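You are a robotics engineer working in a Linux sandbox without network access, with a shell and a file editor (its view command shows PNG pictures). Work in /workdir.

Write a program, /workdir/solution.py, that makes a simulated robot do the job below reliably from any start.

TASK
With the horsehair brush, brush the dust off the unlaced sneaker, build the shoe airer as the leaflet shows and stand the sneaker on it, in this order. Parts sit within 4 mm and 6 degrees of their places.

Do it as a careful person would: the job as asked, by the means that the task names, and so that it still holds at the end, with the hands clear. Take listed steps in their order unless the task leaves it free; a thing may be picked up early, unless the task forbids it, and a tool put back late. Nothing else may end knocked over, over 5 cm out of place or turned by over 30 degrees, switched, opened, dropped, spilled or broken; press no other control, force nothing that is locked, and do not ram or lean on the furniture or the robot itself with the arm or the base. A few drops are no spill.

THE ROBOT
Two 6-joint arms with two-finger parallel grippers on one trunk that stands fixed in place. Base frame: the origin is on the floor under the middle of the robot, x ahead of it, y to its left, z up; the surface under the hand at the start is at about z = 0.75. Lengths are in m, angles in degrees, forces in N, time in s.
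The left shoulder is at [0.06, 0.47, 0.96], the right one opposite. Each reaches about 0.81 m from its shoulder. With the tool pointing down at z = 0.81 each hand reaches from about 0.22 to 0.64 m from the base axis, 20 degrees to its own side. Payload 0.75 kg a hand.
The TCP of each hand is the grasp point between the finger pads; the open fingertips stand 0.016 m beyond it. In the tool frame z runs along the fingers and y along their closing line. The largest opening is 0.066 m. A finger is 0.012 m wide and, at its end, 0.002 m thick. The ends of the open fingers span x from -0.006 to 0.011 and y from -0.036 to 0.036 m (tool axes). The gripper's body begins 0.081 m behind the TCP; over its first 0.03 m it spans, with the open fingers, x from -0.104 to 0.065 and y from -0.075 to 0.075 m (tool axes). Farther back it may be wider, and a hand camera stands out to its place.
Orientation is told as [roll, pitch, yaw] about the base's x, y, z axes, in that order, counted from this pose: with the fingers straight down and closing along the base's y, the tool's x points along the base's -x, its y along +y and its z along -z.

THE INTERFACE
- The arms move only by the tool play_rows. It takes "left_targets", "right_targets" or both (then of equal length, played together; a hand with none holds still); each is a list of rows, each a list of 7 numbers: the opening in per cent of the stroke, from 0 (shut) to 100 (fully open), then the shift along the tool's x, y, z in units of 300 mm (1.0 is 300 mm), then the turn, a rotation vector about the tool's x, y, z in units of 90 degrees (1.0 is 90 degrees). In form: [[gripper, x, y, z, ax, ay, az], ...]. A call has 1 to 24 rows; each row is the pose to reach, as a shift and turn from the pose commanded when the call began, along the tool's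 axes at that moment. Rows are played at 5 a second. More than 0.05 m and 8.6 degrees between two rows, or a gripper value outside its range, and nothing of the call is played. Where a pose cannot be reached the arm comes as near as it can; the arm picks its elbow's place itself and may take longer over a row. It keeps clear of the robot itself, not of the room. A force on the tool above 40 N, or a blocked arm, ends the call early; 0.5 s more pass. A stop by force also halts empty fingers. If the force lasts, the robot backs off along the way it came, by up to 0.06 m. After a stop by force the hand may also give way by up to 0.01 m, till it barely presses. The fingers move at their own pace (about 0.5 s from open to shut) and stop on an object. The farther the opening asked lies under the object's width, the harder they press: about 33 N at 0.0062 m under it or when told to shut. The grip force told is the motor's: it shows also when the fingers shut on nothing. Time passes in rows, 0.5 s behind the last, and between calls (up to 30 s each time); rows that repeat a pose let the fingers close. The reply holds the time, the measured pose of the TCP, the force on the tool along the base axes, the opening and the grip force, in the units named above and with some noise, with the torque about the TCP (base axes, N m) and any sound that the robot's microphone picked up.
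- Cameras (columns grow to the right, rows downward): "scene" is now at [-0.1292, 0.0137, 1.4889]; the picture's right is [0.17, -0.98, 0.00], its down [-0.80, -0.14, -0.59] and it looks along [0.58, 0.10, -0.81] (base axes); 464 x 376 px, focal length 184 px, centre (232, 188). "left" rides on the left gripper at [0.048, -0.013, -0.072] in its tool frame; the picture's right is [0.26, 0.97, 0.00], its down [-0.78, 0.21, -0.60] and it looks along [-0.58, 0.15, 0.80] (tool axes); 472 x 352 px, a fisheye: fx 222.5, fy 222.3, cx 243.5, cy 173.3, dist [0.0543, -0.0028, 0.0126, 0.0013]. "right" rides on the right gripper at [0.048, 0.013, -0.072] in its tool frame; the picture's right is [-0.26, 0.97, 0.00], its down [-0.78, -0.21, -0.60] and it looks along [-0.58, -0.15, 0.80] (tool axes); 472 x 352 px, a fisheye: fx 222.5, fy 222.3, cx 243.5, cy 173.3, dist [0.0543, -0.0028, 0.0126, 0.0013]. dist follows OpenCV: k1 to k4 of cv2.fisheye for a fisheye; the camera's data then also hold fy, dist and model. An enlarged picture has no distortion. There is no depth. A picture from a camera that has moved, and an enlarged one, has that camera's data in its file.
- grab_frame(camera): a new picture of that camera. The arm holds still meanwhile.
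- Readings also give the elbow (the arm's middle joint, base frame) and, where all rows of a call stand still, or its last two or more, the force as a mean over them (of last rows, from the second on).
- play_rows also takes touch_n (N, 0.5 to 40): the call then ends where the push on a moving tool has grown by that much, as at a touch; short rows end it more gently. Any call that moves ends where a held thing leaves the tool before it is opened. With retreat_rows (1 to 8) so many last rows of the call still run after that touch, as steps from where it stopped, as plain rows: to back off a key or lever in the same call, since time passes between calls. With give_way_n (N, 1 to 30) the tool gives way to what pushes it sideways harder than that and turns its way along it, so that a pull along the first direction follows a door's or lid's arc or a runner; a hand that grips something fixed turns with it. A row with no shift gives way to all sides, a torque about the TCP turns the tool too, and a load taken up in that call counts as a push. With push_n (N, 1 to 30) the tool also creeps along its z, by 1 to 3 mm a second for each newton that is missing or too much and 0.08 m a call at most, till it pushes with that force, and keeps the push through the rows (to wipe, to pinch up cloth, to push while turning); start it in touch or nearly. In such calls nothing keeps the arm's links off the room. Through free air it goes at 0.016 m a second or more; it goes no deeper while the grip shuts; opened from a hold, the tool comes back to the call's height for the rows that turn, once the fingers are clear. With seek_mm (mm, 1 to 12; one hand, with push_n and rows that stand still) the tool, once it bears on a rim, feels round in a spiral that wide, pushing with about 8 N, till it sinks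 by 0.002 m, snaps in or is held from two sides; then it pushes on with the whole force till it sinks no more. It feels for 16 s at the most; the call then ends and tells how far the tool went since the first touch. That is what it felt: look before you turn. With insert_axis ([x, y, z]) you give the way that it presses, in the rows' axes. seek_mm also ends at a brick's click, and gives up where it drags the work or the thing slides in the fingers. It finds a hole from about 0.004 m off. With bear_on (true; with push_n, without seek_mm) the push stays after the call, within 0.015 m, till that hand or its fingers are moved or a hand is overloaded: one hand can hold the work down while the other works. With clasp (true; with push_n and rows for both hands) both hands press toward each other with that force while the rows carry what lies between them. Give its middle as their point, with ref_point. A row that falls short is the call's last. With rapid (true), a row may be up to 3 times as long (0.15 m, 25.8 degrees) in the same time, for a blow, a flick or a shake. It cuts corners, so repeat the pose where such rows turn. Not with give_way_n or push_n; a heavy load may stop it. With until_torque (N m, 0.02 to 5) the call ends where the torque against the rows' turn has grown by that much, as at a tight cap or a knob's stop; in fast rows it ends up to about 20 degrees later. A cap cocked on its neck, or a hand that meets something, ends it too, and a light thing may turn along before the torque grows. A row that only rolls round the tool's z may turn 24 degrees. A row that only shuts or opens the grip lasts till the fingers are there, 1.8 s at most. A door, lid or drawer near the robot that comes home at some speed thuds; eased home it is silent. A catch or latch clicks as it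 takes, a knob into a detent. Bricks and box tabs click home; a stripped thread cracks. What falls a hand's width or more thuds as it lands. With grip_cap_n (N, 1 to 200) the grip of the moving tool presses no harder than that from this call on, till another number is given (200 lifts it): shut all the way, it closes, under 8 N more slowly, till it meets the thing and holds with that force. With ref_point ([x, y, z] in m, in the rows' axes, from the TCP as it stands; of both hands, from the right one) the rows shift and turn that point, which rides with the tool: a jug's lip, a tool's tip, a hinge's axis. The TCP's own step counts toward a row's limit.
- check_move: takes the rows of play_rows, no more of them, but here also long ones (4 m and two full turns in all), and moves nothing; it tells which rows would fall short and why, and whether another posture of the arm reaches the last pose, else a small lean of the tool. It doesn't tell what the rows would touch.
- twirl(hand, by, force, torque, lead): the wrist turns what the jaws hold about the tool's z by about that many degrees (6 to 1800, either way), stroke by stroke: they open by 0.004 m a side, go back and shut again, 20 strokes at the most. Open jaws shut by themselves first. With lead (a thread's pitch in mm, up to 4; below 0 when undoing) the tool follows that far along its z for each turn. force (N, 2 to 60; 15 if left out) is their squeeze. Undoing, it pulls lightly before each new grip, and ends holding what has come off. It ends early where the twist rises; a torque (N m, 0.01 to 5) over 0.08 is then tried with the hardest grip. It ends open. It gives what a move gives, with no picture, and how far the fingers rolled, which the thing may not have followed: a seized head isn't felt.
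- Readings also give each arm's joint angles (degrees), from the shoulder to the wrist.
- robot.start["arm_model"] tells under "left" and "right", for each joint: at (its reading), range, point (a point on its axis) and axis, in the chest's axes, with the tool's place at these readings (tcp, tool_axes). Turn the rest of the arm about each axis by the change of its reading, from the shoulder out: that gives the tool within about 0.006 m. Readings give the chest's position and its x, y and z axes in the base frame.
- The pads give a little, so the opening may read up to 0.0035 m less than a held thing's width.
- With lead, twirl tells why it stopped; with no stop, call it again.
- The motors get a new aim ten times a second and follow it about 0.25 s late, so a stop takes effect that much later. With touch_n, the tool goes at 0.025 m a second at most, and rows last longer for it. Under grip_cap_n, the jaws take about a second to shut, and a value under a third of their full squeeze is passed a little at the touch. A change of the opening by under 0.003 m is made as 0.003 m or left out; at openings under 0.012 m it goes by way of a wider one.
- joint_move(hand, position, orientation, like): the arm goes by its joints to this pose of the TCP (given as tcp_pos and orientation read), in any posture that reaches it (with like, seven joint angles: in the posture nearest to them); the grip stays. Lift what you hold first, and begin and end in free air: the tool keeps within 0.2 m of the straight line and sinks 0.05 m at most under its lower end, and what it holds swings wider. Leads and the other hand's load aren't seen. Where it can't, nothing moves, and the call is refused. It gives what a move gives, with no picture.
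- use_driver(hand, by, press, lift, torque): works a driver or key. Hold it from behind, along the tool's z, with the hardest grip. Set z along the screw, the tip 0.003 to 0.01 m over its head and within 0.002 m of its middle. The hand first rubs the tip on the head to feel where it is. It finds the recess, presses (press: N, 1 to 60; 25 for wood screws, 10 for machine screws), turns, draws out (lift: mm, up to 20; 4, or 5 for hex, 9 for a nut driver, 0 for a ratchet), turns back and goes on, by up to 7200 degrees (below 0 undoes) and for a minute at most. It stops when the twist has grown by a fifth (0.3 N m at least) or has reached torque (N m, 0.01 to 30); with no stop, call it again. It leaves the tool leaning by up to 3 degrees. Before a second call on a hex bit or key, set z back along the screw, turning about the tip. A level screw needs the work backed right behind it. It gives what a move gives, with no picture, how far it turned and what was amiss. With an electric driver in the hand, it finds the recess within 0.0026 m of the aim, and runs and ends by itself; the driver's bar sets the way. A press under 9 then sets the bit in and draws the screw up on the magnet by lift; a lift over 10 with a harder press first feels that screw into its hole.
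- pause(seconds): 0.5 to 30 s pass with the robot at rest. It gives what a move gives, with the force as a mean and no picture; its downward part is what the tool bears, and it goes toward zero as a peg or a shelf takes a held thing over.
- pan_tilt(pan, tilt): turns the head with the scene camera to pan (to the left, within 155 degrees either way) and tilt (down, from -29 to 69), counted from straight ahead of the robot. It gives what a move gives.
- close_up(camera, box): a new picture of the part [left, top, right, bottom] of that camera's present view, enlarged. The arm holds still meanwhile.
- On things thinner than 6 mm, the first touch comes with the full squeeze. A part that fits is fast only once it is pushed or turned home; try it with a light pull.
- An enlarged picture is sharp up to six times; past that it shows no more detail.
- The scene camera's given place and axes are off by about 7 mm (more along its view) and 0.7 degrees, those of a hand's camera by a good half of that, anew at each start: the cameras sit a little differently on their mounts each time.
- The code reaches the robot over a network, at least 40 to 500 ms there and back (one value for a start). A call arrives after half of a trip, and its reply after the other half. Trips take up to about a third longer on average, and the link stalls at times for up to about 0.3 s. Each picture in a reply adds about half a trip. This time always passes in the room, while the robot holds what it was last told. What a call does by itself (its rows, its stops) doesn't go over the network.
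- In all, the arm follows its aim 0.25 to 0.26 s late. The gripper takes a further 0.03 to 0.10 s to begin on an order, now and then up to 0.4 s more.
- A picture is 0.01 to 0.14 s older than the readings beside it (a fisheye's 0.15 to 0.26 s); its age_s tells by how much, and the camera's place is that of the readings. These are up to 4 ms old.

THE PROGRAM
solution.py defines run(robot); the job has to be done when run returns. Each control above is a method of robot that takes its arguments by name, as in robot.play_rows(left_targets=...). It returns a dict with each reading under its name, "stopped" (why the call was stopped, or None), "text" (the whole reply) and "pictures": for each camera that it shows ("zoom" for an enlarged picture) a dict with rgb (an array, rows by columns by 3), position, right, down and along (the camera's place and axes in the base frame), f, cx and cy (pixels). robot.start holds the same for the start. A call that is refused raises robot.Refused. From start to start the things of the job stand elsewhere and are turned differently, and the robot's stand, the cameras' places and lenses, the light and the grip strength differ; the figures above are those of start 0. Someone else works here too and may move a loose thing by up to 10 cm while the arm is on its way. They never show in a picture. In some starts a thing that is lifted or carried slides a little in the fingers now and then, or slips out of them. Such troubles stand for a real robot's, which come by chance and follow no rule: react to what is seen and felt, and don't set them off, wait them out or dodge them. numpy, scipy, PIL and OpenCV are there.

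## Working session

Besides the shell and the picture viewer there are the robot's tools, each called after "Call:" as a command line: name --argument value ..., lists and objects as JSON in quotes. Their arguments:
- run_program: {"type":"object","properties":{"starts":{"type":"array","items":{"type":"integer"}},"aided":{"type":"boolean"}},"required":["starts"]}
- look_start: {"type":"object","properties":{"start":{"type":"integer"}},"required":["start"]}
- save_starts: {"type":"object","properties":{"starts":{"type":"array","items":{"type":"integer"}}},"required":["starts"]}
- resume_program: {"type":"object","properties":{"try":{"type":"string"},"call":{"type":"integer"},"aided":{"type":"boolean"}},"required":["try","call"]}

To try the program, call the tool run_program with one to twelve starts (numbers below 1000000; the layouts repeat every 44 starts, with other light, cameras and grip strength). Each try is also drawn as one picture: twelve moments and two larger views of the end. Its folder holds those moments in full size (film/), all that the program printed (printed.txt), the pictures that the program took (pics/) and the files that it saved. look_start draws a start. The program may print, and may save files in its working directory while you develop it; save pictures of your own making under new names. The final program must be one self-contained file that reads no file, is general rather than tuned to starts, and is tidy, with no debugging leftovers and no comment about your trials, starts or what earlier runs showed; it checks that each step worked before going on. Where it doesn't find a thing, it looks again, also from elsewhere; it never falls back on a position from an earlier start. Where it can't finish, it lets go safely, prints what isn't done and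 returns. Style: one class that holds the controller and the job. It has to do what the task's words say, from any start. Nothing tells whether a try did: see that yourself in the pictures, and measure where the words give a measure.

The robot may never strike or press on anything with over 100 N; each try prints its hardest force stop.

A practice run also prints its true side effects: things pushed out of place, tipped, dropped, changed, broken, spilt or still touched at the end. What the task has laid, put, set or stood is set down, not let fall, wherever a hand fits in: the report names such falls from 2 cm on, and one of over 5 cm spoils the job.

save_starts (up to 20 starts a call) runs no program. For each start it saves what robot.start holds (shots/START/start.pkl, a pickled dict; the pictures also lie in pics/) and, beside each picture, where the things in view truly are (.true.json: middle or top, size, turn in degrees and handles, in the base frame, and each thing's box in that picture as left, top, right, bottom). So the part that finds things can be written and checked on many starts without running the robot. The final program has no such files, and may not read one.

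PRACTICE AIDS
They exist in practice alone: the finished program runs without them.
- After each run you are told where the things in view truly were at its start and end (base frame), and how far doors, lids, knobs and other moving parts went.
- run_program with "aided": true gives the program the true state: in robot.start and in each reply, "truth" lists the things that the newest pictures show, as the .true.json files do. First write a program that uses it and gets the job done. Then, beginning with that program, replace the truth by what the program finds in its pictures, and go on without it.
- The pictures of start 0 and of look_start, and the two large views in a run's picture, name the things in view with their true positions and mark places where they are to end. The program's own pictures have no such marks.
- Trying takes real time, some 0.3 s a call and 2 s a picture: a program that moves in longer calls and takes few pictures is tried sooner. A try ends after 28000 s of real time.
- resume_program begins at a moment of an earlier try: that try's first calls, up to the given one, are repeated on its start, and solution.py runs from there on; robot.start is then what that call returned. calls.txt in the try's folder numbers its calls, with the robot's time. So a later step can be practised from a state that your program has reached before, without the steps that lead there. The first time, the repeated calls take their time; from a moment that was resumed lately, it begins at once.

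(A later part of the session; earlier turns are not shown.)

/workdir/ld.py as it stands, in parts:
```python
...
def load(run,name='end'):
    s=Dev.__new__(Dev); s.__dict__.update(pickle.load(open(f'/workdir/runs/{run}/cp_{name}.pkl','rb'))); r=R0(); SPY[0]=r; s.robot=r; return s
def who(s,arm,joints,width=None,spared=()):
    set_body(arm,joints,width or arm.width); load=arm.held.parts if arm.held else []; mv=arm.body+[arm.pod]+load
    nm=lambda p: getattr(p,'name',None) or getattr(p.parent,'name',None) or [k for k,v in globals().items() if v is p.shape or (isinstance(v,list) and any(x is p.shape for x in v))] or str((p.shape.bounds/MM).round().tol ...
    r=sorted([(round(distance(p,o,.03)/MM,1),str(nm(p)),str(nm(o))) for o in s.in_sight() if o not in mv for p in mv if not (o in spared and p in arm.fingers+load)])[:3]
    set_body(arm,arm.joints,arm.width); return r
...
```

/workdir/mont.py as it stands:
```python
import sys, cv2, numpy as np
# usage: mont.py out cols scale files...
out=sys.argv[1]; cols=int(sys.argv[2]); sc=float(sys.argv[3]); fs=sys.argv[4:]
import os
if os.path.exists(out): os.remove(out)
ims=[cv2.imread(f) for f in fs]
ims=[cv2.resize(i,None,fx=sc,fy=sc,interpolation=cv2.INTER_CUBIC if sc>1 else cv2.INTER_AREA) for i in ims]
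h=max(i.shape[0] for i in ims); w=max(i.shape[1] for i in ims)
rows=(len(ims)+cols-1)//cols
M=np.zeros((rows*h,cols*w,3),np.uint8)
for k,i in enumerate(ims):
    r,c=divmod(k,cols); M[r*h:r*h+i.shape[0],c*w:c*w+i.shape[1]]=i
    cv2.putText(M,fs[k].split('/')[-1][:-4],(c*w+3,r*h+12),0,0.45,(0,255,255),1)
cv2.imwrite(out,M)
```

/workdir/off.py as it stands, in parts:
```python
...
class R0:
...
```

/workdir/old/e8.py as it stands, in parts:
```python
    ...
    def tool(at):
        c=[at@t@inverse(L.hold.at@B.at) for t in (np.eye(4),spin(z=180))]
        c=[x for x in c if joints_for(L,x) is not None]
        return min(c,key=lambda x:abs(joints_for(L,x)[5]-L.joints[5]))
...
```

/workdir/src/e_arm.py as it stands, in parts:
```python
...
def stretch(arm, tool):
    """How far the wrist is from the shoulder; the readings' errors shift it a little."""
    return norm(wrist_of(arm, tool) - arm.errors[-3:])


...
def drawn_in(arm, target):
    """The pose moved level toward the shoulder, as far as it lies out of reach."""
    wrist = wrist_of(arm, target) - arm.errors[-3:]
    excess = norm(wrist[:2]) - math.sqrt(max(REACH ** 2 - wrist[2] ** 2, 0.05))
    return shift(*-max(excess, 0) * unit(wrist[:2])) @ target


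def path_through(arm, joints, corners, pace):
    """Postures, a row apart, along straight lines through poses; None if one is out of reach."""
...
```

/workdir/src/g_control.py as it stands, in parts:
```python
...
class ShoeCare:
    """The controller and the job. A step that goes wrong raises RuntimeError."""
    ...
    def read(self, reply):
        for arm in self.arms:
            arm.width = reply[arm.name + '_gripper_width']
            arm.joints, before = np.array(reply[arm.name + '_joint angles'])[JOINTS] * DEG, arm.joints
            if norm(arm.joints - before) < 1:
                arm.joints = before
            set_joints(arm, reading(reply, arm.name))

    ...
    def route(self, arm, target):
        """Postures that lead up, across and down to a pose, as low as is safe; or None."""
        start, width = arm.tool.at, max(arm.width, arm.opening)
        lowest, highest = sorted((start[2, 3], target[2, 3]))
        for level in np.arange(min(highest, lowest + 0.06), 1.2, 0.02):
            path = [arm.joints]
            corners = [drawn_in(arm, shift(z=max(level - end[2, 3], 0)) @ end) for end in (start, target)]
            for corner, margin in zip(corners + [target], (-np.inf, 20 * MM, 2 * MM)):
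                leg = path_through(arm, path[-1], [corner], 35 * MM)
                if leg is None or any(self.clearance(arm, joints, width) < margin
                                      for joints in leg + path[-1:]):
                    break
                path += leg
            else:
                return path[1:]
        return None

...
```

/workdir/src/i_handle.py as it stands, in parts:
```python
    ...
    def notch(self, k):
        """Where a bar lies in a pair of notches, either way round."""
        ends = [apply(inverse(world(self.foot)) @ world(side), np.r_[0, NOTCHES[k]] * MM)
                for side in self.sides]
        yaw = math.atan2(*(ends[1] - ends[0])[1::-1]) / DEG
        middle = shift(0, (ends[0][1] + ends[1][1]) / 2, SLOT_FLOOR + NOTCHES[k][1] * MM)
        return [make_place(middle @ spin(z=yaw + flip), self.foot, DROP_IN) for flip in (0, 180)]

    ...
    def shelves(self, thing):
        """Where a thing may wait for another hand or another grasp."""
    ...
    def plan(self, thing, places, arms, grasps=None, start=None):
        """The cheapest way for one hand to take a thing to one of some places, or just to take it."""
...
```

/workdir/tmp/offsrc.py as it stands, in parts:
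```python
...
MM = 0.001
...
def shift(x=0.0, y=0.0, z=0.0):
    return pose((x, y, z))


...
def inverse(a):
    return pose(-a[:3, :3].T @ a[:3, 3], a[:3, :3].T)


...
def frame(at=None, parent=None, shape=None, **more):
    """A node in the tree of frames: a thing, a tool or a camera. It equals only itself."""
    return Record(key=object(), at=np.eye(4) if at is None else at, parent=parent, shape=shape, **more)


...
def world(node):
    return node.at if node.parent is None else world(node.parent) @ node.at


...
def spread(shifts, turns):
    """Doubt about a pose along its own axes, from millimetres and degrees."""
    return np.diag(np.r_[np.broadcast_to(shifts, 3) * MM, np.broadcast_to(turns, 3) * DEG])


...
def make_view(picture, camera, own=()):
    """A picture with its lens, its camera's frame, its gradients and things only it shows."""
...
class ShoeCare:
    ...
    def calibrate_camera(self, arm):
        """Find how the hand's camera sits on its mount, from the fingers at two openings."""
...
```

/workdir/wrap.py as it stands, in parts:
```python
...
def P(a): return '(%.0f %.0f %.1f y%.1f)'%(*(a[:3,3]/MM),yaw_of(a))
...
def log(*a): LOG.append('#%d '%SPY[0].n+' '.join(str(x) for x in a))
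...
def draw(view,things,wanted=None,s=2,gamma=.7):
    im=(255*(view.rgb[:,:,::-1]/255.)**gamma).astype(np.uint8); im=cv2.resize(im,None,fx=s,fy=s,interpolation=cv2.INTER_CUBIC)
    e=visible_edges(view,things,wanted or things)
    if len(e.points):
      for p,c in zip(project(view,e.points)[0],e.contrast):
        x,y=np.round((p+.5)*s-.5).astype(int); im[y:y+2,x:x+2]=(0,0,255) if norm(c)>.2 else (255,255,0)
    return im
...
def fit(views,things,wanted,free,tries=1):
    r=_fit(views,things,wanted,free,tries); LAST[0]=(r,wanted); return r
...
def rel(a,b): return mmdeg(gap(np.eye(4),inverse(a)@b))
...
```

```bash
cd /workdir; cut -c1-230 runs/025_start47/dev.txt; for k in 56 63 44; do grep -E "TROUBLE|RELEASED|BAD" runs/025_start$k/dev.txt | cut -c1-200; done
```

```text
#0 CHECKPOINT prepare
#17  m foot OK 1054/1085 s0.89 (309 -18 756.0 y0.2)   board[9.3 2.  0.  0.  0.  0.2] [-9.1 -0.5 10.9  0.3 -0.8 -0.1] 1.5s
#17 FIND slat
#18 FOUND (310 -360 756.0 y0.1) (310 -231 756.0 y0.1) (310 -188 756.0 y0.2) (310 -274 756.0 y0.0) (299 -317 756.0 y-3.7)
#18 FIND heel stop
#19 FOUND (311 -404 756.0 y0.1)
#19 FIND brush
#20 FOUND (484 -109 750.0 y-71.8)
#20 FIND sneaker
#21 FOUND (519 113 750.0 y-85.2)
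#23  m foot OK 350/416 s0.87 (309 -18 756.0 y0.2) TRUE(0 0 765 y-90 t0) err(0.0 0.0 0.0) tool[-2.5 -3.2  3.7  1.2 -1.6 -3.8] 1.0s
#25  m foot OK 519/567 s0.87 (309 -18 756.0 y0.2) TRUE(0 0 765 y-90 t0) err(0.0 0.0 0.0) tool[-1.1  0.8 -0.4  0.1 -0.3 -0.1] 0.6s
#27  m foot OK 288/295 s0.86 (309 -18 756.0 y0.2) TRUE(0 0 765 y-90 t0) err(0.0 0.0 0.0) tool[-0.1  0.7 -1.6  0.1  0.3  0.1] 0.8s
#30  m foot OK 301/361 s0.84 (309 -18 756.0 y0.2) TRUE(0 0 765 y-90 t0) err(0.0 0.0 0.0) tool[-5.5 -0.7  6.  -0.2 -1.2  1.7] 1.0s
#32  m foot OK 526/581 s0.66 (309 -18 756.0 y0.2) TRUE(0 0 765 y-90 t0) err(0.0 0.0 0.0) tool[-0.4 -0.3 -3.1 -0.1 -0.1 -0.1] 0.4s
#34  m foot OK 258/286 s0.79 (309 -18 756.0 y0.2) TRUE(0 0 765 y-90 t0) err(0.0 0.0 0.0) tool[-1.4  1.5 -0.8  0.4  0.4  0.2] 0.3s
#35 CHECKPOINT build_airer
#36  m foot OK 849/873 s0.91 (309 -18 756.0 y0.2)   foot[-0.1  0.   0.   0.   0.  -0. ] 0.3s
#37  m side OK 136/159 s0.81 (359 257 756.0 y0.2) TRUE(50 275 794 y-90 t0) err(-0.5 0.3 0.9)  side[ 0. -0.  0.  0.  0.  0.] 0.4s
#37 PICK side left cost 1.0 grasp [ -0.  -1.  53.  -8.  -8. -90.] lean 0 t=91
#39  m side OK 86/97 s0.89 (359 258 755.9 y0.1) TRUE(50 275 794 y-90 t0) err(-0.3 1.1 0.8) tool[-0.4  0.3  2.8 -0.1  0.4 -0.2] side[ 0.2  0.8 -0.1  0.  -0.  -0.1] 0.4s
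#41  m side OK 87/110 s0.85 (359 258 755.7 y0.0) TRUE(50 275 794 y-90 t0) err(-0.1 1.3 0.6) tool[ 0.7 -0.3 -1.9 -0.3 -0.1 -0.4] side[ 0.2  0.2 -0.2  0.   0.  -0.1] 0.3s
#44  picked w=7.3
#44 PUT side left (58 0 4.0 y0.0)
#47  m side OK 161/218 537/575 s0.68 (367 -12 819.7 y0.8) TRUE(58 3 857 y-89 t3) err(-0.9 0.6 1.6) tool[-2.  -0.4 -0.2  0.1  0.1  0.2] [ 0.2  0.  -0.7  0.1 -0.4 -0. ] foot[-0.  0.  0.  0.  0. -0.] 0.6s
#47   off place [-0.5  5.5 59.7  2.9 -0.6  0.6] F [-6 10  0]
#50  m side OK 187/239 624/639 s0.63 (370 -14 790.4 y0.3) TRUE(60 2 828 y-90 t3) err(0.5 0.3 1.2) tool[-0.5 -0.1  0.8  0.  -0.2  0. ] [ 0.2  0.2  1.4  0.1 -0.2  0.1] foot[-0.2  0.   0.   0.   0.  -0. ] 0.5s
#50   off place [ 2.7  3.8 30.4  2.5 -0.4  0.1] F [ 1 -1  2]
#53  m side OK 162/214 720/822 s0.75 (368 -19 761.2 y0.2) TRUE(59 -1 798 y-90 t1) err(-0.5 0.7 2.1) tool[-0.2 -0.5 -0.9 -0.2 -0.2  0.1] [-0.2 -0.2 -1.9 -0.  -0.2 -0.3] foot[ 0.3 -0.2  0.   0.   0.   0. ] 0.7s
#53   off place [ 0.4 -0.6  1.2 -0.2  0.1  0.1] F [ 4 -4 11]
#57  m side OK 159/188 s0.78 (368 -19 760.0 y0.2) TRUE(59 -1 798 y-90 t0) err(-0.1 0.7 0.9)  side[ 0.9 -0.4  0.   0.   0.   0.1] 0.3s
#57 RELEASED side off [ 0.9 -0.4  0.   0.   0.   0.1] misplaced [1.2 0.4 0. ] TRUE(59 -1 798 y-90 t0) err(-0.1 0.7 0.9) t=128
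#58  m side OK 151/171 s0.82 (259 257 756.0 y0.2) TRUE(-50 275 794 y-90 t0) err(-0.7 0.0 0.9)  side[ 0.1 -0.1  0.   0.   0.   0. ] 0.1s
#58 PICK side left cost 0.5 grasp [ -0.  -4.  52.  -0.  -0. -90.] lean 0 t=128
#60  m side OK 98/106 s0.94 (258 257 755.9 y0.2) TRUE(-50 275 794 y-90 t0) err(-1.0 0.6 0.8) tool[ 1.   0.   2.2 -0.   0.2  0. ] side[-0.2  0.5 -0.1  0.   0.  -0. ] 0.4s
#62  m side OK 101/117 s0.90 (259 257 755.9 y0.2) TRUE(-50 275 794 y-90 t0) err(-0.7 0.7 0.7) tool[-0.1 -0.6 -1.8 -0.1  0.1 -0.1] side[ 0.2  0.1 -0.1  0.   0.  -0. ] 0.2s
#65  picked w=7.3
#65 PUT side left (-58 -0 4.0 y0.0)
#68  m side OK 219/262 594/716 s0.64 (253 -14 818.4 y0.3) TRUE(-57 3 857 y-90 t3) err(0.1 -0.1 0.2) tool[-0.3  0.4 -0.6 -0.2  0.1  0. ] [-0.6  0.1 -2.3 -0.1 -0.1 -0.1] foot[0.1 0.  0.  0.  0.  0. ] 0.6s
#68   off place [ 1.7  4.9 58.4  2.7 -0.8  0.2] F [-3 11  0]
#71  m side OK 230/268 517/643 s0.70 (253 -15 790.8 y0.2) TRUE(-57 1 829 y-90 t3) err(-0.3 -0.1 0.6) tool[-0.2 -0.3 -0.1 -0.1 -0.  -0. ] [-0.2 -0.   0.1 -0.  -0.   0. ] foot[0.1 0.  0.  0.  0.  0.1] 0.6s
#71   off place [ 1.   3.  30.8  2.8 -0.5 -0. ] F [ 0 -1  2]
#74  m side OK 194/225 507/550 s0.75 (252 -19 759.9 y0.3) TRUE(-58 -1 798 y-90 t0) err(0.2 0.5 0.8) tool[-0.1 -0.2 -0.4 -0.1  0.1 -0.1] [ 0.2  0.  -0.3  0.1 -0.   0. ] foot[ 0.1 -0.1  0.   0.   0.  -0.1] 0.6s
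#74   off place [-0.1 -0.4 -0.1 -0.   0.4  0.2] F [-2  3  8]
#78  m side OK 178/191 s0.82 (251 -19 760.0 y0.4) TRUE(-58 -1 798 y-90 t0) err(-0.1 0.4 0.9)  side[-0.1 -0.5  0.   0.   0.   0.2] 0.3s
#78 RELEASED side off [-0.1 -0.5  0.   0.   0.   0.2] misplaced [0.6 0.5 0. ] TRUE(-58 -1 798 y-90 t0) err(-0.1 0.4 0.9) t=163
#79  m heel stop OK 72/73 s0.99 (311 -404 756.0 y0.1) TRUE(0 -385 777 y-90 t0) err(1.0 -0.4 -0.1)  heel stop[ 0.  -0.1  0.   0.   0.  -0. ] 0.1s
#79 PICK heel stop right cost 15.6 grasp [ -2.   0.  40.   0. -20.   0.] lean -30 t=163
#79 TROUBLE RuntimeError('no free way for the right hand') travel<pick<pick<carry<bring<install<build_airer t=163
#79 CHECKPOINT t1
#79 RECOVER
#80  m foot OK 631/661 s0.89 (310 -18 756.0 y0.2)   foot[-0.  -0.1  0.   0.   0.   0. ] 0.3s
#81  m side OK 180/192 s0.84 (251 -19 760.0 y0.4) TRUE(-58 -1 798 y-90 t0) err(-0.1 0.5 0.9)  side[ 0.   0.1  0.   0.   0.  -0. ] 0.3s
#82  m side OK 157/187 s0.81 (368 -19 760.0 y0.2) TRUE(59 -1 798 y-90 t0) err(-0.2 0.7 0.9)  side[-0.2  0.   0.   0.   0.  -0. ] 0.4s
#83  m slat OK 63/64 s0.91 (311 -360 756.0 y0.2) TRUE(0 -342 763 y-90 t0) err(0.9 -0.1 0.4)  slat[ 0.  -0.2  0.   0.   0.   0. ] 0.1s
#84  m slat OK 72/72 s1.00 (310 -231 756.0 y0.2) TRUE(0 -213 763 y-90 t0) err(0.5 0.1 0.4)  slat[ 0.2 -0.   0.   0.   0.   0.1] 0.2s
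#85  m slat OK 71/72 s0.92 (310 -188 756.0 y0.2) TRUE(0 -170 763 y-90 t0) err(0.5 0.1 0.4)  slat[ 0.1 -0.1  0.   0.   0.  -0.1] 0.2s
#86  m slat OK 67/69 s0.86 (310 -274 756.0 y0.1) TRUE(0 -256 763 y-90 t0) err(0.7 0.0 0.4)  slat[ 0.4 -0.1  0.   0.   0.   0.1] 0.2s
#87  m slat OK 64/65 s0.93 (299 -317 756.0 y-3.7) TRUE(-11 -299 763 y-94 t0) err(0.7 -0.1 0.4)  slat[ 0.3 -0.1  0.   0.   0.  -0. ] 0.2s
#88  m heel stop OK 72/73 s0.99 (311 -404 756.0 y0.1) TRUE(0 -385 777 y-90 t0) err(1.1 -0.4 -0.1)  heel stop[ 0.1 -0.1  0.   0.   0.  -0. ] 0.2s
#89  m brush OK 102/127 s0.74 (484 -109 750.0 y-71.8) TRUE(175 -92 771 y-72 t0) err(-0.4 1.1 -0.2)  brush[0.1 0.1 0.  0.  0.  0. ] 0.3s
#90  m sneaker OK 203/332 s0.61 (518 113 750.0 y-85.5) TRUE(209 133 814 y-86 t0) err(0.2 0.2 -1.5)  sneaker[-0.3  0.   0.   0.   0.  -0.3] 0.3s
#91  m foot OK 629/660 s0.89 (310 -18 756.0 y0.2)   foot[ 0. -0.  0.  0.  0.  0.] 0.4s
#92  m heel stop OK 72/73 s0.99 (311 -404 756.0 y0.0) TRUE(0 -385 777 y-90 t0) err(1.1 -0.4 -0.1)  heel stop[ 0. -0.  0.  0.  0. -0.] 0.1s
#92 PICK heel stop right cost 15.8 grasp [-15.   0.  40.   0. -20.   0.] lean -30 t=163
#92 TROUBLE RuntimeError('no free way for the right hand') travel<pick<pick<carry<bring<install<build_airer t=163
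#92 CHECKPOINT t2
#92 RECOVER
#93  m foot OK 632/660 s0.89 (310 -18 756.0 y0.2)   foot[ 0. -0.  0.  0.  0. -0.] 0.3s
#94  m side OK 178/192 s0.82 (251 -19 760.0 y0.4) TRUE(-58 -1 798 y-90 t0) err(-0.1 0.5 0.9)  side[-0.  0.  0.  0.  0. -0.] 0.3s
#95  m side OK 158/187 s0.81 (368 -19 760.0 y0.2) TRUE(59 -1 798 y-90 t0) err(-0.3 0.8 0.9)  side[-0.  0.  0.  0.  0. -0.] 0.3s
#96  m slat OK 63/64 s0.91 (310 -360 756.0 y0.2) TRUE(0 -342 763 y-90 t0) err(0.9 -0.1 0.4)  slat[-0.  0.  0.  0.  0. -0.] 0.1s
#97  m slat OK 71/72 s0.96 (310 -231 756.0 y0.1) TRUE(0 -213 763 y-90 t0) err(0.5 0.1 0.4)  slat[-0. -0.  0.  0.  0. -0.] 0.2s
#98  m slat OK 71/72 s0.92 (310 -188 756.0 y0.2) TRUE(0 -170 763 y-90 t0) err(0.4 0.1 0.4)  slat[-0.1  0.   0.   0.   0.   0. ] 0.4s
#99  m slat OK 69/69 s1.00 (310 -274 756.0 y0.1) TRUE(0 -256 763 y-90 t0) err(0.6 0.1 0.4)  slat[-0.1  0.   0.   0.   0.   0. ] 0.3s
#100  m slat OK 64/65 s0.93 (299 -317 756.0 y-3.7) TRUE(-11 -299 763 y-94 t0) err(0.7 -0.0 0.4)  slat[ 0.  0.  0.  0.  0. -0.] 0.1s
#101  m heel stop OK 72/73 s0.99 (311 -404 756.0 y0.1) TRUE(0 -385 777 y-90 t0) err(1.1 -0.4 -0.1)  heel stop[-0.  0.  0.  0.  0.  0.] 0.2s
#102  m brush OK 101/127 s0.74 (484 -109 750.0 y-71.8) TRUE(175 -92 771 y-72 t0) err(-0.4 1.1 -0.2)  brush[ 0.  0.  0.  0.  0. -0.] 0.3s
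#103  m sneaker OK 204/332 s0.61 (518 113 750.0 y-85.5) TRUE(209 133 814 y-86 t0) err(0.2 0.3 -1.5)  sneaker[0.  0.1 0.  0.  0.  0. ] 0.3s
#104  m foot OK 628/660 s0.89 (310 -18 756.0 y0.2)   foot[ 0. -0.  0.  0.  0.  0.] 0.4s
#105  m heel stop OK 72/73 s0.99 (311 -404 756.0 y0.0) TRUE(0 -385 777 y-90 t0) err(1.1 -0.4 -0.1)  heel stop[ 0.  0.  0.  0.  0. -0.] 0.1s
#105 PICK heel stop right cost 15.9 grasp [-28.   0.  40.   0. -20.   0.] lean -30 t=163
#105 TROUBLE RuntimeError('no free way for the right hand') travel<pick<pick<carry<bring<install<build_airer t=163
#105 CHECKPOINT t3
#105 RECOVER
#106  m foot OK 626/660 s0.88 (310 -18 756.0 y0.2)   foot[ 0. -0.  0.  0.  0.  0.] 0.5s
#107  m side OK 179/192 s0.84 (251 -19 760.0 y0.4) TRUE(-58 -1 798 y-90 t0) err(-0.1 0.5 0.9)  side[-0.  0.  0.  0.  0. -0.] 0.3s
#108  m side OK 157/187 s0.81 (368 -19 760.0 y0.2) TRUE(59 -1 798 y-90 t0) err(-0.3 0.8 0.9)  side[-0.  0.  0.  0.  0. -0.] 0.5s
#109  m slat OK 63/64 s0.91 (310 -360 756.0 y0.2) TRUE(0 -342 763 y-90 t0) err(0.8 -0.0 0.4)  slat[-0.1 -0.   0.   0.   0.   0. ] 0.1s
#110  m slat OK 71/72 s0.96 (310 -231 756.0 y0.2) TRUE(0 -213 763 y-90 t0) err(0.5 0.1 0.4)  slat[ 0. -0.  0.  0.  0.  0.] 0.2s
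#111  m slat OK 71/72 s0.92 (310 -188 756.0 y0.2) TRUE(0 -170 763 y-90 t0) err(0.4 0.1 0.4)  slat[ 0. -0.  0.  0.  0. -0.] 0.3s
#112  m slat OK 69/69 s1.00 (310 -274 756.0 y0.1) TRUE(0 -256 763 y-90 t0) err(0.6 0.1 0.4)  slat[ 0. -0.  0.  0.  0. -0.] 0.2s
#113  m slat OK 64/65 s0.93 (299 -317 756.0 y-3.7) TRUE(-11 -299 763 y-94 t0) err(0.7 -0.0 0.4)  slat[-0. -0.  0.  0.  0.  0.] 0.1s
#114  m heel stop OK 72/73 s0.99 (311 -404 756.0 y0.1) TRUE(0 -385 777 y-90 t0) err(1.1 -0.4 -0.1)  heel stop[-0. -0.  0.  0.  0.  0.] 0.1s
#115  m brush OK 101/127 s0.69 (484 -109 750.0 y-71.6) TRUE(175 -92 771 y-72 t0) err(-0.4 1.1 -0.2)  brush[-0.  -0.   0.   0.   0.   0.3] 0.2s
#116  m sneaker OK 204/332 s0.61 (518 113 750.0 y-85.5) TRUE(209 133 814 y-86 t0) err(0.2 0.3 -1.5)  sneaker[ 0.  0.  0.  0.  0. -0.] 0.2s
#117  m foot OK 627/660 s0.89 (310 -18 756.0 y0.2)   foot[-0. -0.  0.  0.  0. -0.] 0.3s
#118  m heel stop OK 72/73 s0.99 (311 -404 756.0 y0.0) TRUE(0 -385 777 y-90 t0) err(1.1 -0.4 -0.1)  heel stop[ 0. -0.  0.  0.  0. -0.] 0.1s
#118 PICK heel stop right cost 16.3 grasp [ -5.   0.  40.   0. -30.   0.] lean -30 t=163
#118 TROUBLE RuntimeError('no free way for the right hand') travel<pick<pick<carry<bring<install<build_airer t=163
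#118 CHECKPOINT t4
#118 CHECKPOINT end
#57 RELEASED side off [ 0.7 -0.3  0.   0.   0.   0. ] misplaced [0.8 0.3 0. ] TRUE(58 -1 798 y-90 t0) err(0.7 1.0 0.9) t=129
#78 RELEASED side off [ 0.4 -0.2  0.   0.   0.   0.1] misplaced [0.7 0.2 0. ] TRUE(-57 0 798 y-90 t0) err(-0.6 -0.6 0.9) t=166
#82  m heel stop BAD 16/65 s0.20 (318 -204 756.0 y0.3) TRUE(0 -385 777 y-90 t0) err(3.0 -0.3 -0.1) tool[ 0.  0.  0. -0.  0. -0.] heel stop[0. 0. 0. 0. 0. 0.] 0.2s
#82 TROUBLE RuntimeError('the heel stop is not where it was') watch<pick<pick<carry<bring<install<build_airer t=176
#100  m heel stop BAD 22/70 s0.23 (318 -204 756.0 y0.3) TRUE(0 -385 777 y-90 t0) err(3.0 -0.3 -0.1) tool[ 0.  0.  0.  0.  0. -0.] heel stop[0. 0. 0. 0. 0. 0.] 0.1s
#100 TROUBLE RuntimeError('the heel stop is not where it was') watch<pick<pick<carry<bring<install<build_airer t=200
#118  m heel stop BAD 17/65 s0.21 (318 -204 756.0 y0.3) TRUE(0 -385 777 y-90 t0) err(3.0 -0.3 -0.1) tool[ 0.  0.  0.  0.  0. -0.] heel stop[0. 0. 0. 0. 0. 0.] 0.2s
#118 TROUBLE RuntimeError('the heel stop is not where it was') watch<pick<pick<carry<bring<install<build_airer t=224
#136  m heel stop BAD 17/74 s0.15 (318 -204 756.0 y0.3) TRUE(0 -385 777 y-90 t0) err(3.0 -0.3 -0.1) tool[ 0.  0.  0. -0. -0. -0.] heel stop[0. 0. 0. 0. 0. 0.] 0.2s
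#136 TROUBLE RuntimeError('the heel stop is not where it was') watch<pick<pick<carry<bring<install<build_airer t=247
#57 RELEASED side off [ 1.2 -0.4  0.   0.   0.   0.1] misplaced [1.4 0.4 0. ] TRUE(59 -1 798 y-90 t0) err(0.2 1.0 0.9) t=127
#78 RELEASED side off [-0.  -0.5  0.   0.   0.   0.2] misplaced [0.5 0.5 0. ] TRUE(-58 -1 798 y-90 t0) err(-0.0 0.2 0.9) t=162
#79 TROUBLE RuntimeError('no free way for the right hand') travel<pick<pick<carry<shelve<bring<install<build_airer t=162
#92 TROUBLE RuntimeError('no free way for the right hand') travel<pick<pick<carry<shelve<bring<install<build_airer t=162
#105 TROUBLE RuntimeError('no free way for the right hand') travel<pick<pick<carry<shelve<bring<install<build_airer t=162
#118 TROUBLE RuntimeError('no free way for the right hand') travel<pick<pick<carry<shelve<bring<install<build_airer t=162
#32  m foot BAD 379/553 s0.16 (317 82 756.0 y-0.3) TRUE(0 0 765 y-90 t0) err(0.0 0.0 0.0) tool[ 0.  0.  0. -0.  0. -0.] 0.4s
#34  m foot BAD 141/301 s0.40 (317 82 756.0 y-0.3) TRUE(0 0 765 y-90 t0) err(0.0 0.0 0.0) tool[ 0.  0.  0. -0. -0.  0.] 0.3s
#51  m side BAD 165/262 528/568 s0.67 (378 88 816.1 y-0.2) TRUE(59 2 854 y-90 t3) err(1.4 1.7 0.9) tool[ 0.  0.  0.  0.  0. -0.] [0. 0. 0. 0. 0. 0.] foot[0. 0. 0. 0. 0. 0.] 0.7s
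#51  m side BAD 163/262 527/567 s0.67 (378 88 816.1 y-0.2) TRUE(59 2 854 y-90 t3) err(1.4 1.7 0.9) tool[ 0.  0.  0.  0.  0. -0.] [0. 0. 0. 0. 0. 0.] foot[0. 0. 0. 0. 0. 0.] 0.9s
#57  m side BAD 174/272 662/796 s0.53 (376 83 759.7 y-0.3) TRUE(58 0 798 y-90 t0) err(0.9 0.5 0.6) tool[ 0.  0.  0.  0. -0. -0.] [0. 0. 0. 0. 0. 0.] foot[0. 0. 0. 0. 0. 0.] 0.6s
#57  m side BAD 178/273 666/795 s0.56 (376 83 759.7 y-0.3) TRUE(58 0 798 y-90 t0) err(0.9 0.5 0.6) tool[ 0.  0.  0.  0. -0. -0.] [0. 0. 0. 0. 0. 0.] foot[0. 0. 0. 0. 0. 0.] 0.8s
#61 RELEASED side off [0.4 0.5 0.  0.  0.  0.1] misplaced [0.6 0.5 0. ] TRUE(58 0 798 y-90 t0) err(0.4 0.1 0.9) t=140
#83 RELEASED side off [ 0.5 -0.6  0.   0.   0.   0.1] misplaced [0.8 0.6 0. ] TRUE(-57 -1 798 y-90 t0) err(-0.5 0.8 0.9) t=178
#84 TROUBLE RuntimeError('no free way for the right hand') travel<pick<pick<carry<shelve<bring<install<build_airer t=178
#97 TROUBLE RuntimeError('no free way for the right hand') travel<pick<pick<carry<shelve<bring<install<build_airer t=178
#110 TROUBLE RuntimeError('no free way for the right hand') travel<pick<pick<carry<shelve<bring<install<build_airer t=178
#123 TROUBLE RuntimeError('no free way for the right hand') travel<pick<pick<carry<shelve<bring<install<build_airer t=178
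```

```bash
cd /workdir && grep -E "PICK heel|heel stop" runs/025_start56/dev.txt | head -4 | cut -c1-200; sed -n '/^#2[0-9]/p;/^#3[0-9]/p' runs/025_start44/dev.txt | cut -c1-170; ls runs/025_start56/m0082* runs/025_start44/m003[24]*; python3 mont.py tmp/a.png 2 0.8 runs/025_start56/m0082*.jpg runs/025_start44/m0032*.jpg runs/025_start44/m0034*.jpg
cat > tmp/t.py <<'E'
from ld import *
for run in ('025_start47','025_start63','025_start44'):
    s=load(run,'t1'); s.robot.log=[]; arm=s.arms[1]; t=s.heel_stop
    way=s.plan(t,s.shelves(t)+s.notch(0),[arm]); target=drawn_in(arm,shift(z=t.depth+.03)@world(t)@way.lean@way.grasp.at); arm.opening=t.gape
    print(run,way.cost,P(target),arm.width)
    start=arm.tool.at; width=max(arm.width,arm.opening)
    for level in (.87,.95,1.03,1.11,1.19):
        path=[arm.joints]; corners=[drawn_in(arm, shift(z=max(level - end[2, 3], 0)) @ end) for end in (start, target)]
        for i,c in enumerate(corners+[target]):
            leg=path_through(arm,path[-1],[c],.035)
            if leg is None: print(level,i,'no path',stretch(arm,c)); break
            w=min((who(s,arm,q,width)[0] for q in leg),key=lambda w:w[0]); print(level,i,w); path+=leg
E
./py tmp/t.py
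```

```text
#18 FIND heel stop
#79  m heel stop OK 87/101 s0.85 (318 -204 756.0 y0.3) TRUE(0 -385 777 y-90 t0) err(3.0 -0.3 -0.1)  heel stop[0.1 0.  0.  0.  0.  0. ] 0.1s
#79 PICK heel stop left cost 15.3 grasp [-15.   0.  40.   0. -20.   0.] lean -30 t=166
#82  m heel stop BAD 16/65 s0.20 (318 -204 756.0 y0.3) TRUE(0 -385 777 y-90 t0) err(3.0 -0.3 -0.1) tool[ 0.  0.  0. -0.  0. -0.] heel stop[0. 0. 0. 0. 0. 0.] 0.2s
#20 FOUND (509 -16 750.0 y84.3)
#20 FIND sneaker
#21 FOUND (516 230 750.0 y-88.9)
#23  m foot OK 312/403 s0.82 (317 82 756.0 y-0.3) TRUE(0 0 765 y-90 t0) err(0.0 0.0 0.0) tool[ 4.9 -1.5  5.1  1.4 -1.3 -1.3] 0.8s
#25  m foot OK 467/570 s0.74 (317 82 756.0 y-0.3) TRUE(0 0 765 y-90 t0) err(0.0 0.0 0.0) tool[-0.4  0.9 -1.7  0.2  0.3 -0.1] 0.7s
#27  m foot OK 253/270 s0.78 (317 82 756.0 y-0.3) TRUE(0 0 765 y-90 t0) err(0.0 0.0 0.0) tool[-1.6 -0.4 -1.5 -0.2  0.5  0.1] 0.7s
#30  m foot OK 320/401 s0.78 (317 82 756.0 y-0.3) TRUE(0 0 765 y-90 t0) err(0.0 0.0 0.0) tool[  4.7 -15.7  -4.8  -1.8   3.4   1.2] 0.9s
#32  m foot BAD 379/553 s0.16 (317 82 756.0 y-0.3) TRUE(0 0 765 y-90 t0) err(0.0 0.0 0.0) tool[ 0.  0.  0. -0.  0. -0.] 0.4s
#34  m foot BAD 141/301 s0.40 (317 82 756.0 y-0.3) TRUE(0 0 765 y-90 t0) err(0.0 0.0 0.0) tool[ 0.  0.  0. -0. -0.  0.] 0.3s
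#36  m foot OK 309/358 s0.81 (317 82 756.0 y-0.3) TRUE(0 0 765 y-90 t0) err(0.0 0.0 0.0) tool[-1.3  3.5 -0.7  0.1 -0.1  0.5] 0.4s
#38  m foot OK 241/292 s0.69 (317 82 756.0 y-0.3) TRUE(0 0 765 y-90 t0) err(0.0 0.0 0.0) tool[ 2.4  1.9  1.   0.2 -0.1 -0. ] 0.4s
#39 CHECKPOINT build_airer
runs/025_start44/m0032_5.jpg
runs/025_start44/m0034_6.jpg
runs/025_start56/m0082_23.jpg
025_start47 12.716068714089682 (286 -399 846.7 y-175.8) 0.0657
0.87 0 (30.0, '[[-104.0, -75.0, -225.0], [32.0, 75.0, -74.0]]', '[[-104.0, -75.0, -225.0], [32.0, 75.0, -74.0]]')
0.87 1 (np.float64(0.1), '[[-26.0, -24.0, -55.0], [22.0, -0.0, 18.0]]', 'board')
0.87 2 (np.float64(-6.9), '[[-26.0, -24.0, -55.0], [22.0, -0.0, 18.0]]', 'board')
0.95 0 (30.0, '[[-104.0, -75.0, -225.0], [32.0, 75.0, -74.0]]', '[[-104.0, -75.0, -225.0], [32.0, 75.0, -74.0]]')
0.95 1 (30.0, '[[-104.0, -75.0, -225.0], [32.0, 75.0, -74.0]]', '[[-104.0, -75.0, -225.0], [32.0, 75.0, -74.0]]')
0.95 2 (np.float64(-6.9), '[[-26.0, -24.0, -55.0], [22.0, -0.0, 18.0]]', 'board')
1.03 0 (30.0, '[[-104.0, -75.0, -225.0], [32.0, 75.0, -74.0]]', '[[-104.0, -75.0, -225.0], [32.0, 75.0, -74.0]]')
1.03 1 (30.0, '[[-104.0, -75.0, -225.0], [32.0, 75.0, -74.0]]', '[[-104.0, -75.0, -225.0], [32.0, 75.0, -74.0]]')
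1.03 2 (np.float64(-6.9), '[[-26.0, -24.0, -55.0], [22.0, -0.0, 18.0]]', 'board')
1.11 0 (30.0, '[[-104.0, -75.0, -225.0], [32.0, 75.0, -74.0]]', '[[-104.0, -75.0, -225.0], [32.0, 75.0, -74.0]]')
1.11 1 (30.0, '[[-104.0, -75.0, -225.0], [32.0, 75.0, -74.0]]', '[[-104.0, -75.0, -225.0], [32.0, 75.0, -74.0]]')
1.11 2 (np.float64(-6.9), '[[-26.0, -24.0, -55.0], [22.0, -0.0, 18.0]]', 'board')
1.19 0 (30.0, '[[-104.0, -75.0, -225.0], [32.0, 75.0, -74.0]]', '[[-104.0, -75.0, -225.0], [32.0, 75.0, -74.0]]')
1.19 1 (30.0, '[[-104.0, -75.0, -225.0], [32.0, 75.0, -74.0]]', '[[-104.0, -75.0, -225.0], [32.0, 75.0, -74.0]]')
1.19 2 (np.float64(-6.9), '[[-26.0, -24.0, -55.0], [22.0, -0.0, 18.0]]', 'board')
025_start63 12.51230982288393 (396 -338 846.7 y-175.6) 0.0659
0.87 0 (30.0, '[[-104.0, -75.0, -225.0], [32.0, 75.0, -74.0]]', '[[-104.0, -75.0, -225.0], [32.0, 75.0, -74.0]]')
0.87 1 (np.float64(-0.1), '[[-26.0, -24.0, -55.0], [22.0, -0.0, 18.0]]', 'board')
0.87 2 (np.float64(-6.9), '[[-26.0, -24.0, -55.0], [22.0, -0.0, 18.0]]', 'board')
0.95 0 (30.0, '[[-104.0, -75.0, -225.0], [32.0, 75.0, -74.0]]', '[[-104.0, -75.0, -225.0], [32.0, 75.0, -74.0]]')
0.95 1 (30.0, '[[-104.0, -75.0, -225.0], [32.0, 75.0, -74.0]]', '[[-104.0, -75.0, -225.0], [32.0, 75.0, -74.0]]')
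0.95 2 (np.float64(-6.9), '[[-26.0, -24.0, -55.0], [22.0, -0.0, 18.0]]', 'board')
1.03 0 (30.0, '[[-104.0, -75.0, -225.0], [32.0, 75.0, -74.0]]', '[[-104.0, -75.0, -225.0], [32.0, 75.0, -74.0]]')
1.03 1 (30.0, '[[-104.0, -75.0, -225.0], [32.0, 75.0, -74.0]]', '[[-104.0, -75.0, -225.0], [32.0, 75.0, -74.0]]')
1.03 2 (np.float64(-6.9), '[[-26.0, -24.0, -55.0], [22.0, -0.0, 18.0]]', 'board')
1.11 0 (30.0, '[[-104.0, -75.0, -225.0], [32.0, 75.0, -74.0]]', '[[-104.0, -75.0, -225.0], [32.0, 75.0, -74.0]]')
1.11 1 (30.0, '[[-104.0, -75.0, -225.0], [32.0, 75.0, -74.0]]', '[[-104.0, -75.0, -225.0], [32.0, 75.0, -74.0]]')
1.11 2 (np.float64(-6.9), '[[-26.0, -24.0, -55.0], [22.0, -0.0, 18.0]]', 'board')
1.19 0 (30.0, '[[-104.0, -75.0, -225.0], [32.0, 75.0, -74.0]]', '[[-104.0, -75.0, -225.0], [32.0, 75.0, -74.0]]')
1.19 1 (30.0, '[[-104.0, -75.0, -225.0], [32.0, 75.0, -74.0]]', '[[-104.0, -75.0, -225.0], [32.0, 75.0, -74.0]]')
1.19 2 (np.float64(-6.9), '[[-26.0, -24.0, -55.0], [22.0, -0.0, 18.0]]', 'board')
025_start44 14.811157705508613 (385 -295 844.3 y5.2) 0.0659
0.87 0 (30.0, '[[-104.0, -75.0, -225.0], [32.0, 75.0, -74.0]]', '[[-104.0, -75.0, -225.0], [32.0, 75.0, -74.0]]')
0.87 1 (np.float64(-37.1), '[[-26.0, 0.0, -55.0], [22.0, 24.0, 18.0]]', 'board')
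0.87 2 (np.float64(-1.6), '[[-26.0, 0.0, -55.0], [22.0, 24.0, 18.0]]', 'board')
0.95 0 (30.0, '[[-104.0, -75.0, -225.0], [32.0, 75.0, -74.0]]', '[[-104.0, -75.0, -225.0], [32.0, 75.0, -74.0]]')
0.95 1 (np.float64(-17.2), '[[-26.0, 0.0, -55.0], [22.0, 24.0, 18.0]]', 'board')
0.95 2 (np.float64(-1.6), '[[-26.0, 0.0, -55.0], [22.0, 24.0, 18.0]]', 'board')
1.03 0 (30.0, '[[-104.0, -75.0, -225.0], [32.0, 75.0, -74.0]]', '[[-104.0, -75.0, -225.0], [32.0, 75.0, -74.0]]')
1.03 1 (np.float64(6.0), '[[-26.0, -24.0, -55.0], [22.0, -0.0, 18.0]]', 'board')
1.03 2 (np.float64(-1.6), '[[-26.0, 0.0, -55.0], [22.0, 24.0, 18.0]]', 'board')
1.11 0 (30.0, '[[-104.0, -75.0, -225.0], [32.0, 75.0, -74.0]]', '[[-104.0, -75.0, -225.0], [32.0, 75.0, -74.0]]')
1.11 1 (30.0, '[[-104.0, -75.0, -225.0], [32.0, 75.0, -74.0]]', '[[-104.0, -75.0, -225.0], [32.0, 75.0, -74.0]]')
1.11 2 (np.float64(-1.6), '[[-26.0, 0.0, -55.0], [22.0, 24.0, 18.0]]', 'board')
1.19 0 (30.0, '[[-104.0, -75.0, -225.0], [32.0, 75.0, -74.0]]', '[[-104.0, -75.0, -225.0], [32.0, 75.0, -74.0]]')
1.19 1 (30.0, '[[-104.0, -75.0, -225.0], [32.0, 75.0, -74.0]]', '[[-104.0, -75.0, -225.0], [32.0, 75.0, -74.0]]')
1.19 2 (np.float64(-1.6), '[[-26.0, 0.0, -55.0], [22.0, 24.0, 18.0]]', 'board')
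```

View /workdir/tmp/a.png

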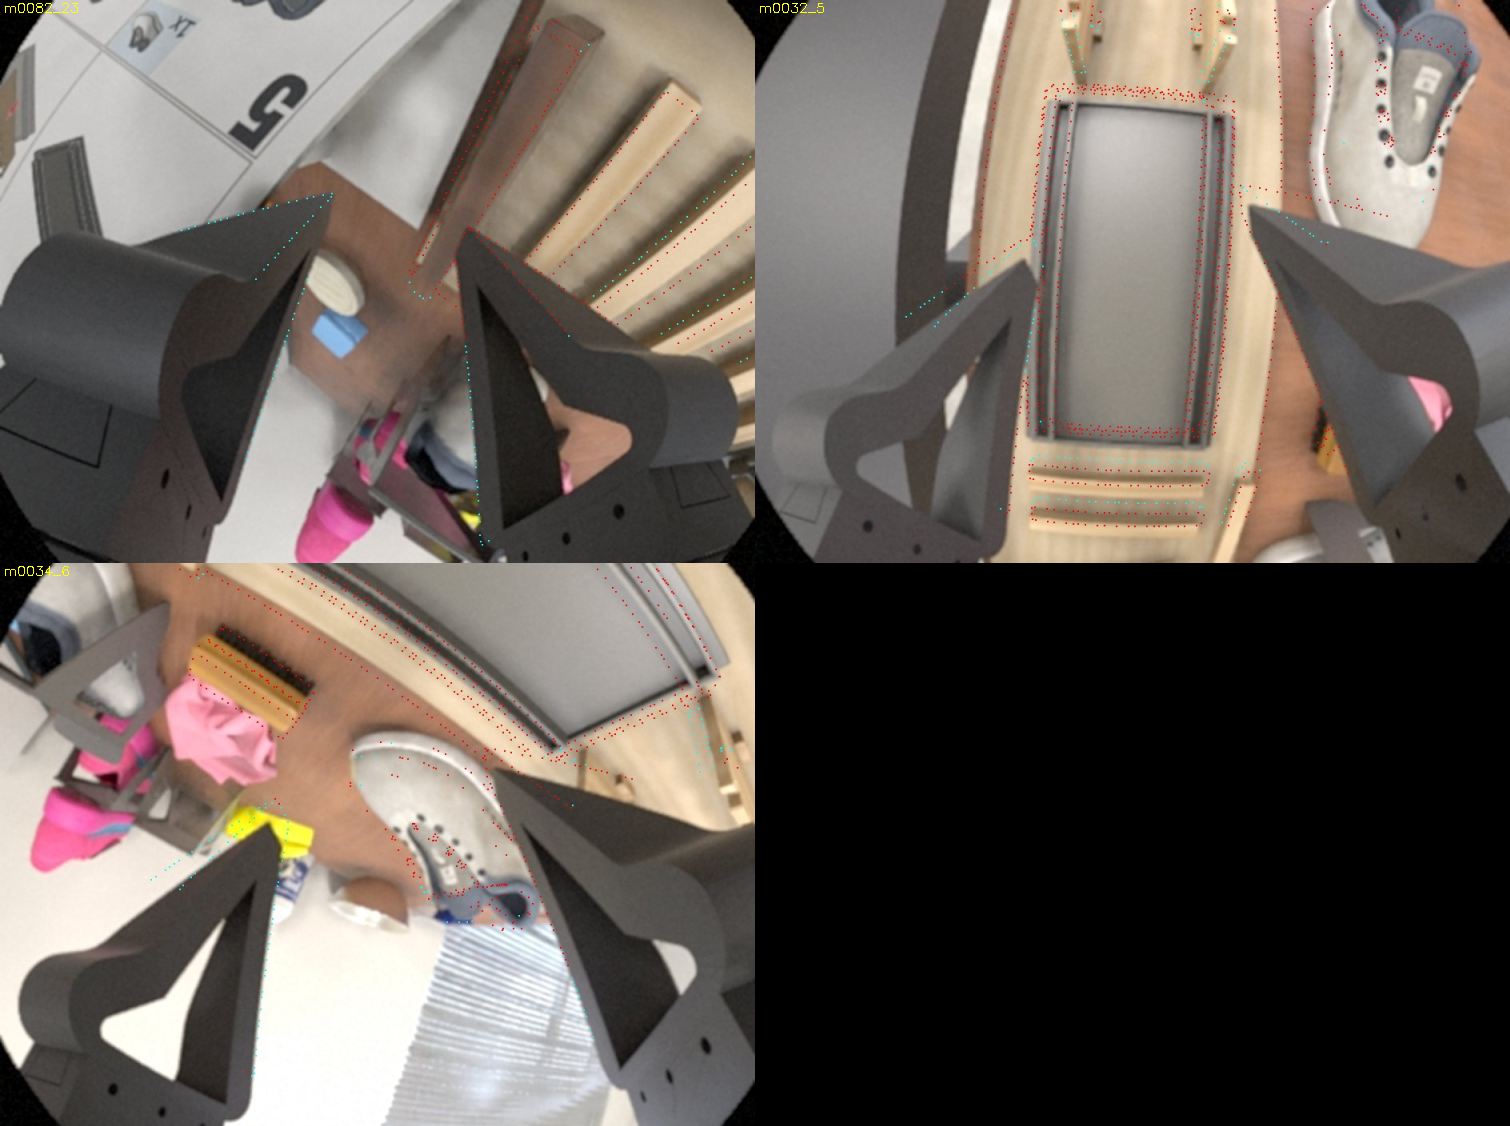

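```bash
cd /workdir && python3 - <<'E'
p='src/g_control.py'; s=open(p).read()
s=s.replace("start, width = arm.tool.at, max(arm.width, arm.opening)","start, width = arm.tool.at, arm.width if arm.held else arm.opening")
open(p,'w').write(s)
E
cat > tmp/cc.py <<'E'
from ld import *
ims=[]
for run in sys.argv[1:]:
    LG=pickle.load(open(f'/workdir/runs/{run}/log.pkl','rb'))
    class Fake:
        Refused=KeyError; n=0
        def __init__(s): s.start=LG[0][2]; s.i=0
        def __getattr__(s,name):
            def f(**kw):
                s.i+=1
                while LG[s.i][0]!=name: s.i+=1
                return LG[s.i][2]
            return f
    r=Fake(); SPY[0]=r; s=ShoeCare(r)
    for arm in s.arms[::-1]:
        while arm.name+'_targets' not in LG[r.i+1][1]: r.i+=1
        V=[]; hv=s.hand_view
        s.hand_view=lambda a:(V.append(hv(a)) or V[-1])
        s.calibrate_camera(arm); res,w=LAST[0]; del s.hand_view
        print(run,arm.name,rel(arm.mount,arm.camera.at),res.met,res.count)
        ims+=[draw(v,[s.table],w,s=1) for v in V]
h=len(ims)//4; cv2.imwrite('/workdir/tmp/a.png',np.vstack([np.hstack(ims[4*k:4*k+4]) for k in range(h)]))
E
./py tmp/cc.py 025_start44 025_start56
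```

```text
025_start44 right [  1.5  -0.7 -10.7   0.1   0.4  -0.1] [ 3. 21. 30. 21.] [16. 49. 51. 50.]
025_start44 left [ 4.3 -0.2  0.   0.3 -0.1 -0.2] [52. 15. 52. 50.] [52. 20. 53. 53.]
025_start56 right [ 1.2 -2.5  7.6  0.   0.2  0. ] [16. 56. 60. 45.] [21. 62. 63. 57.]
025_start56 left [ 0.3 -1.4 -1.9  0.2 -0.2 -0. ] [50. 13. 52. 45.] [51. 21. 53. 51.]
```

View /workdir/tmp/a.png

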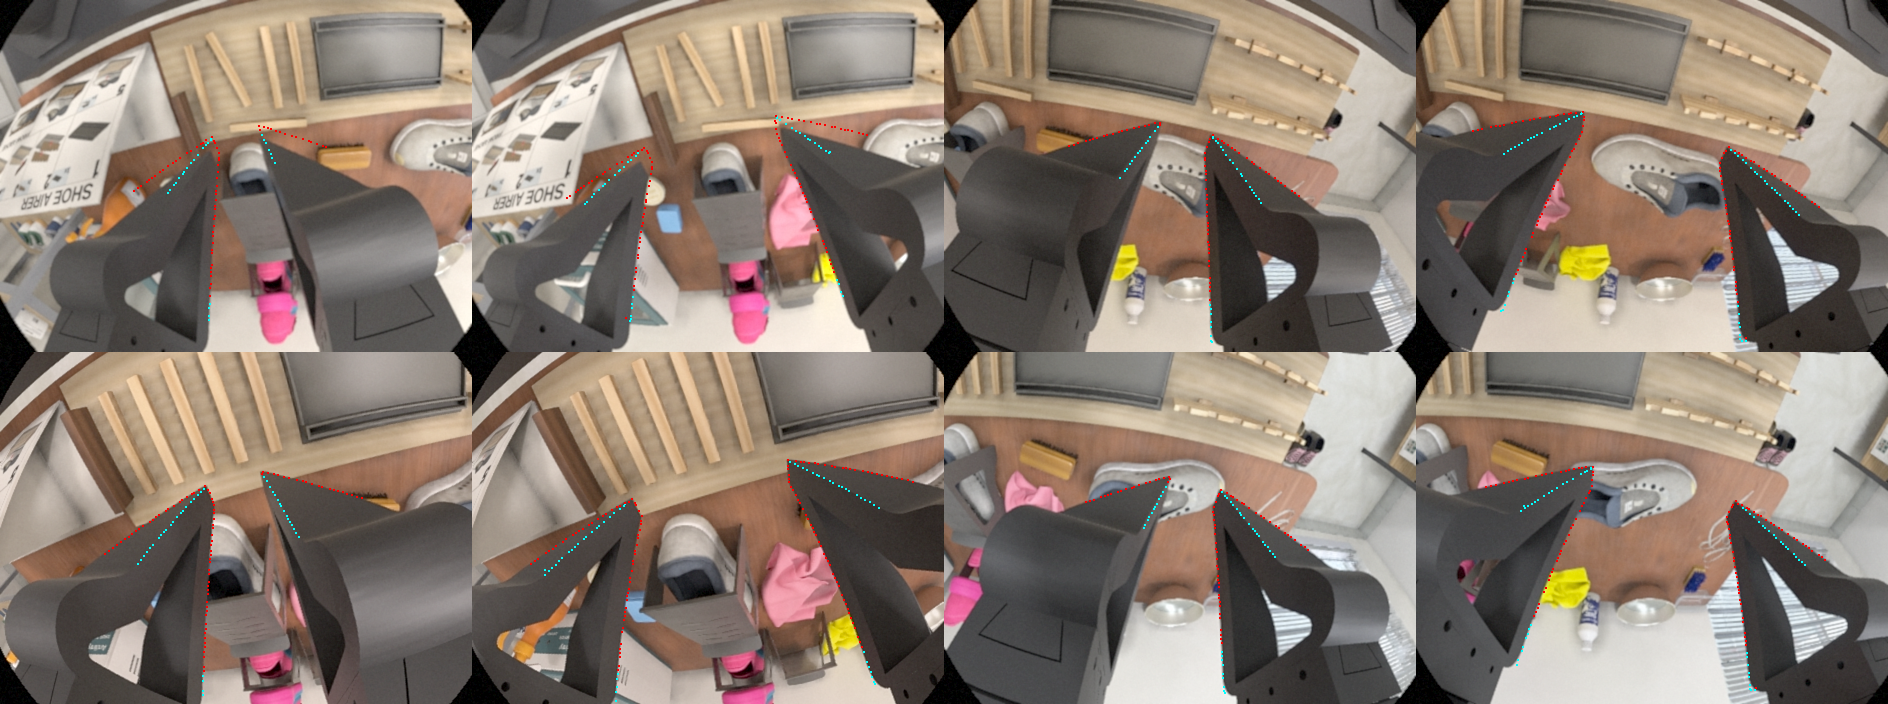

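```bash
cd /workdir && cat > tmp/cc2.py <<'E'
from ld import *
def trial(s,arm,views,fingers,seeds,sc,tries=64):
    out=[]
    for seed in seeds:
        arm.camera.at=arm.mount@shift(*np.array(seed)*MM)
        for k,t in ((sc,tries),(1,1)): r=fit(views,[s.table],fingers,[(arm.camera,spread(np.array([2.5,2.5,5])*k,0.3))],t)
        out.append((r.met.sum()/r.count.sum(),rel(arm.mount,arm.camera.at)[:3]))
    return out
for k in range(20):
    r=R0(); r.start=pickle.load(open(f'/workdir/shots/{k}/start.pkl','rb')); SPY[0]=r; s=ShoeCare(r)
    for arm in s.arms:
        v=make_view(r.start['pictures'][arm.name],arm.camera); v.own=[frame(inverse(arm.tool.at) @ world(p), arm.tool, p.shape) for p in arm.body[:4]]
        o=trial(s,arm,[v],v.own[:2],[(0,0,0),(0,4,0),(0,-4,0),(4,0,0),(-4,0,0)],1)
        b=max(o,key=lambda x:x[0])
        if min(x[0] for x in o)<.7 or abs(b[1][:2]).max()>4: print(k,arm.name,b[1],['%.2f'%x[0] for x in o])
E
time ./py tmp/cc2.py
```

```text
1 left [-0.1 -0.4 12.5] ['0.95', '0.95', '0.54', '0.95', '0.95']
6 left [  4.6   0.4 -10.1] ['0.94', '0.68', '0.94', '0.94', '0.74']
9 left [ 3.4 -1.5 -2.7] ['0.87', '0.58', '0.87', '0.87', '0.88']
11 left [-2.5  3.4  9. ] ['0.92', '0.92', '0.31', '0.92', '0.92']
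11 right [ 0.1  1.8 10.7] ['0.95', '0.95', '0.61', '0.95', '0.95']
real	0m19.192s
user	0m18.785s
sys	0m0.210s
```

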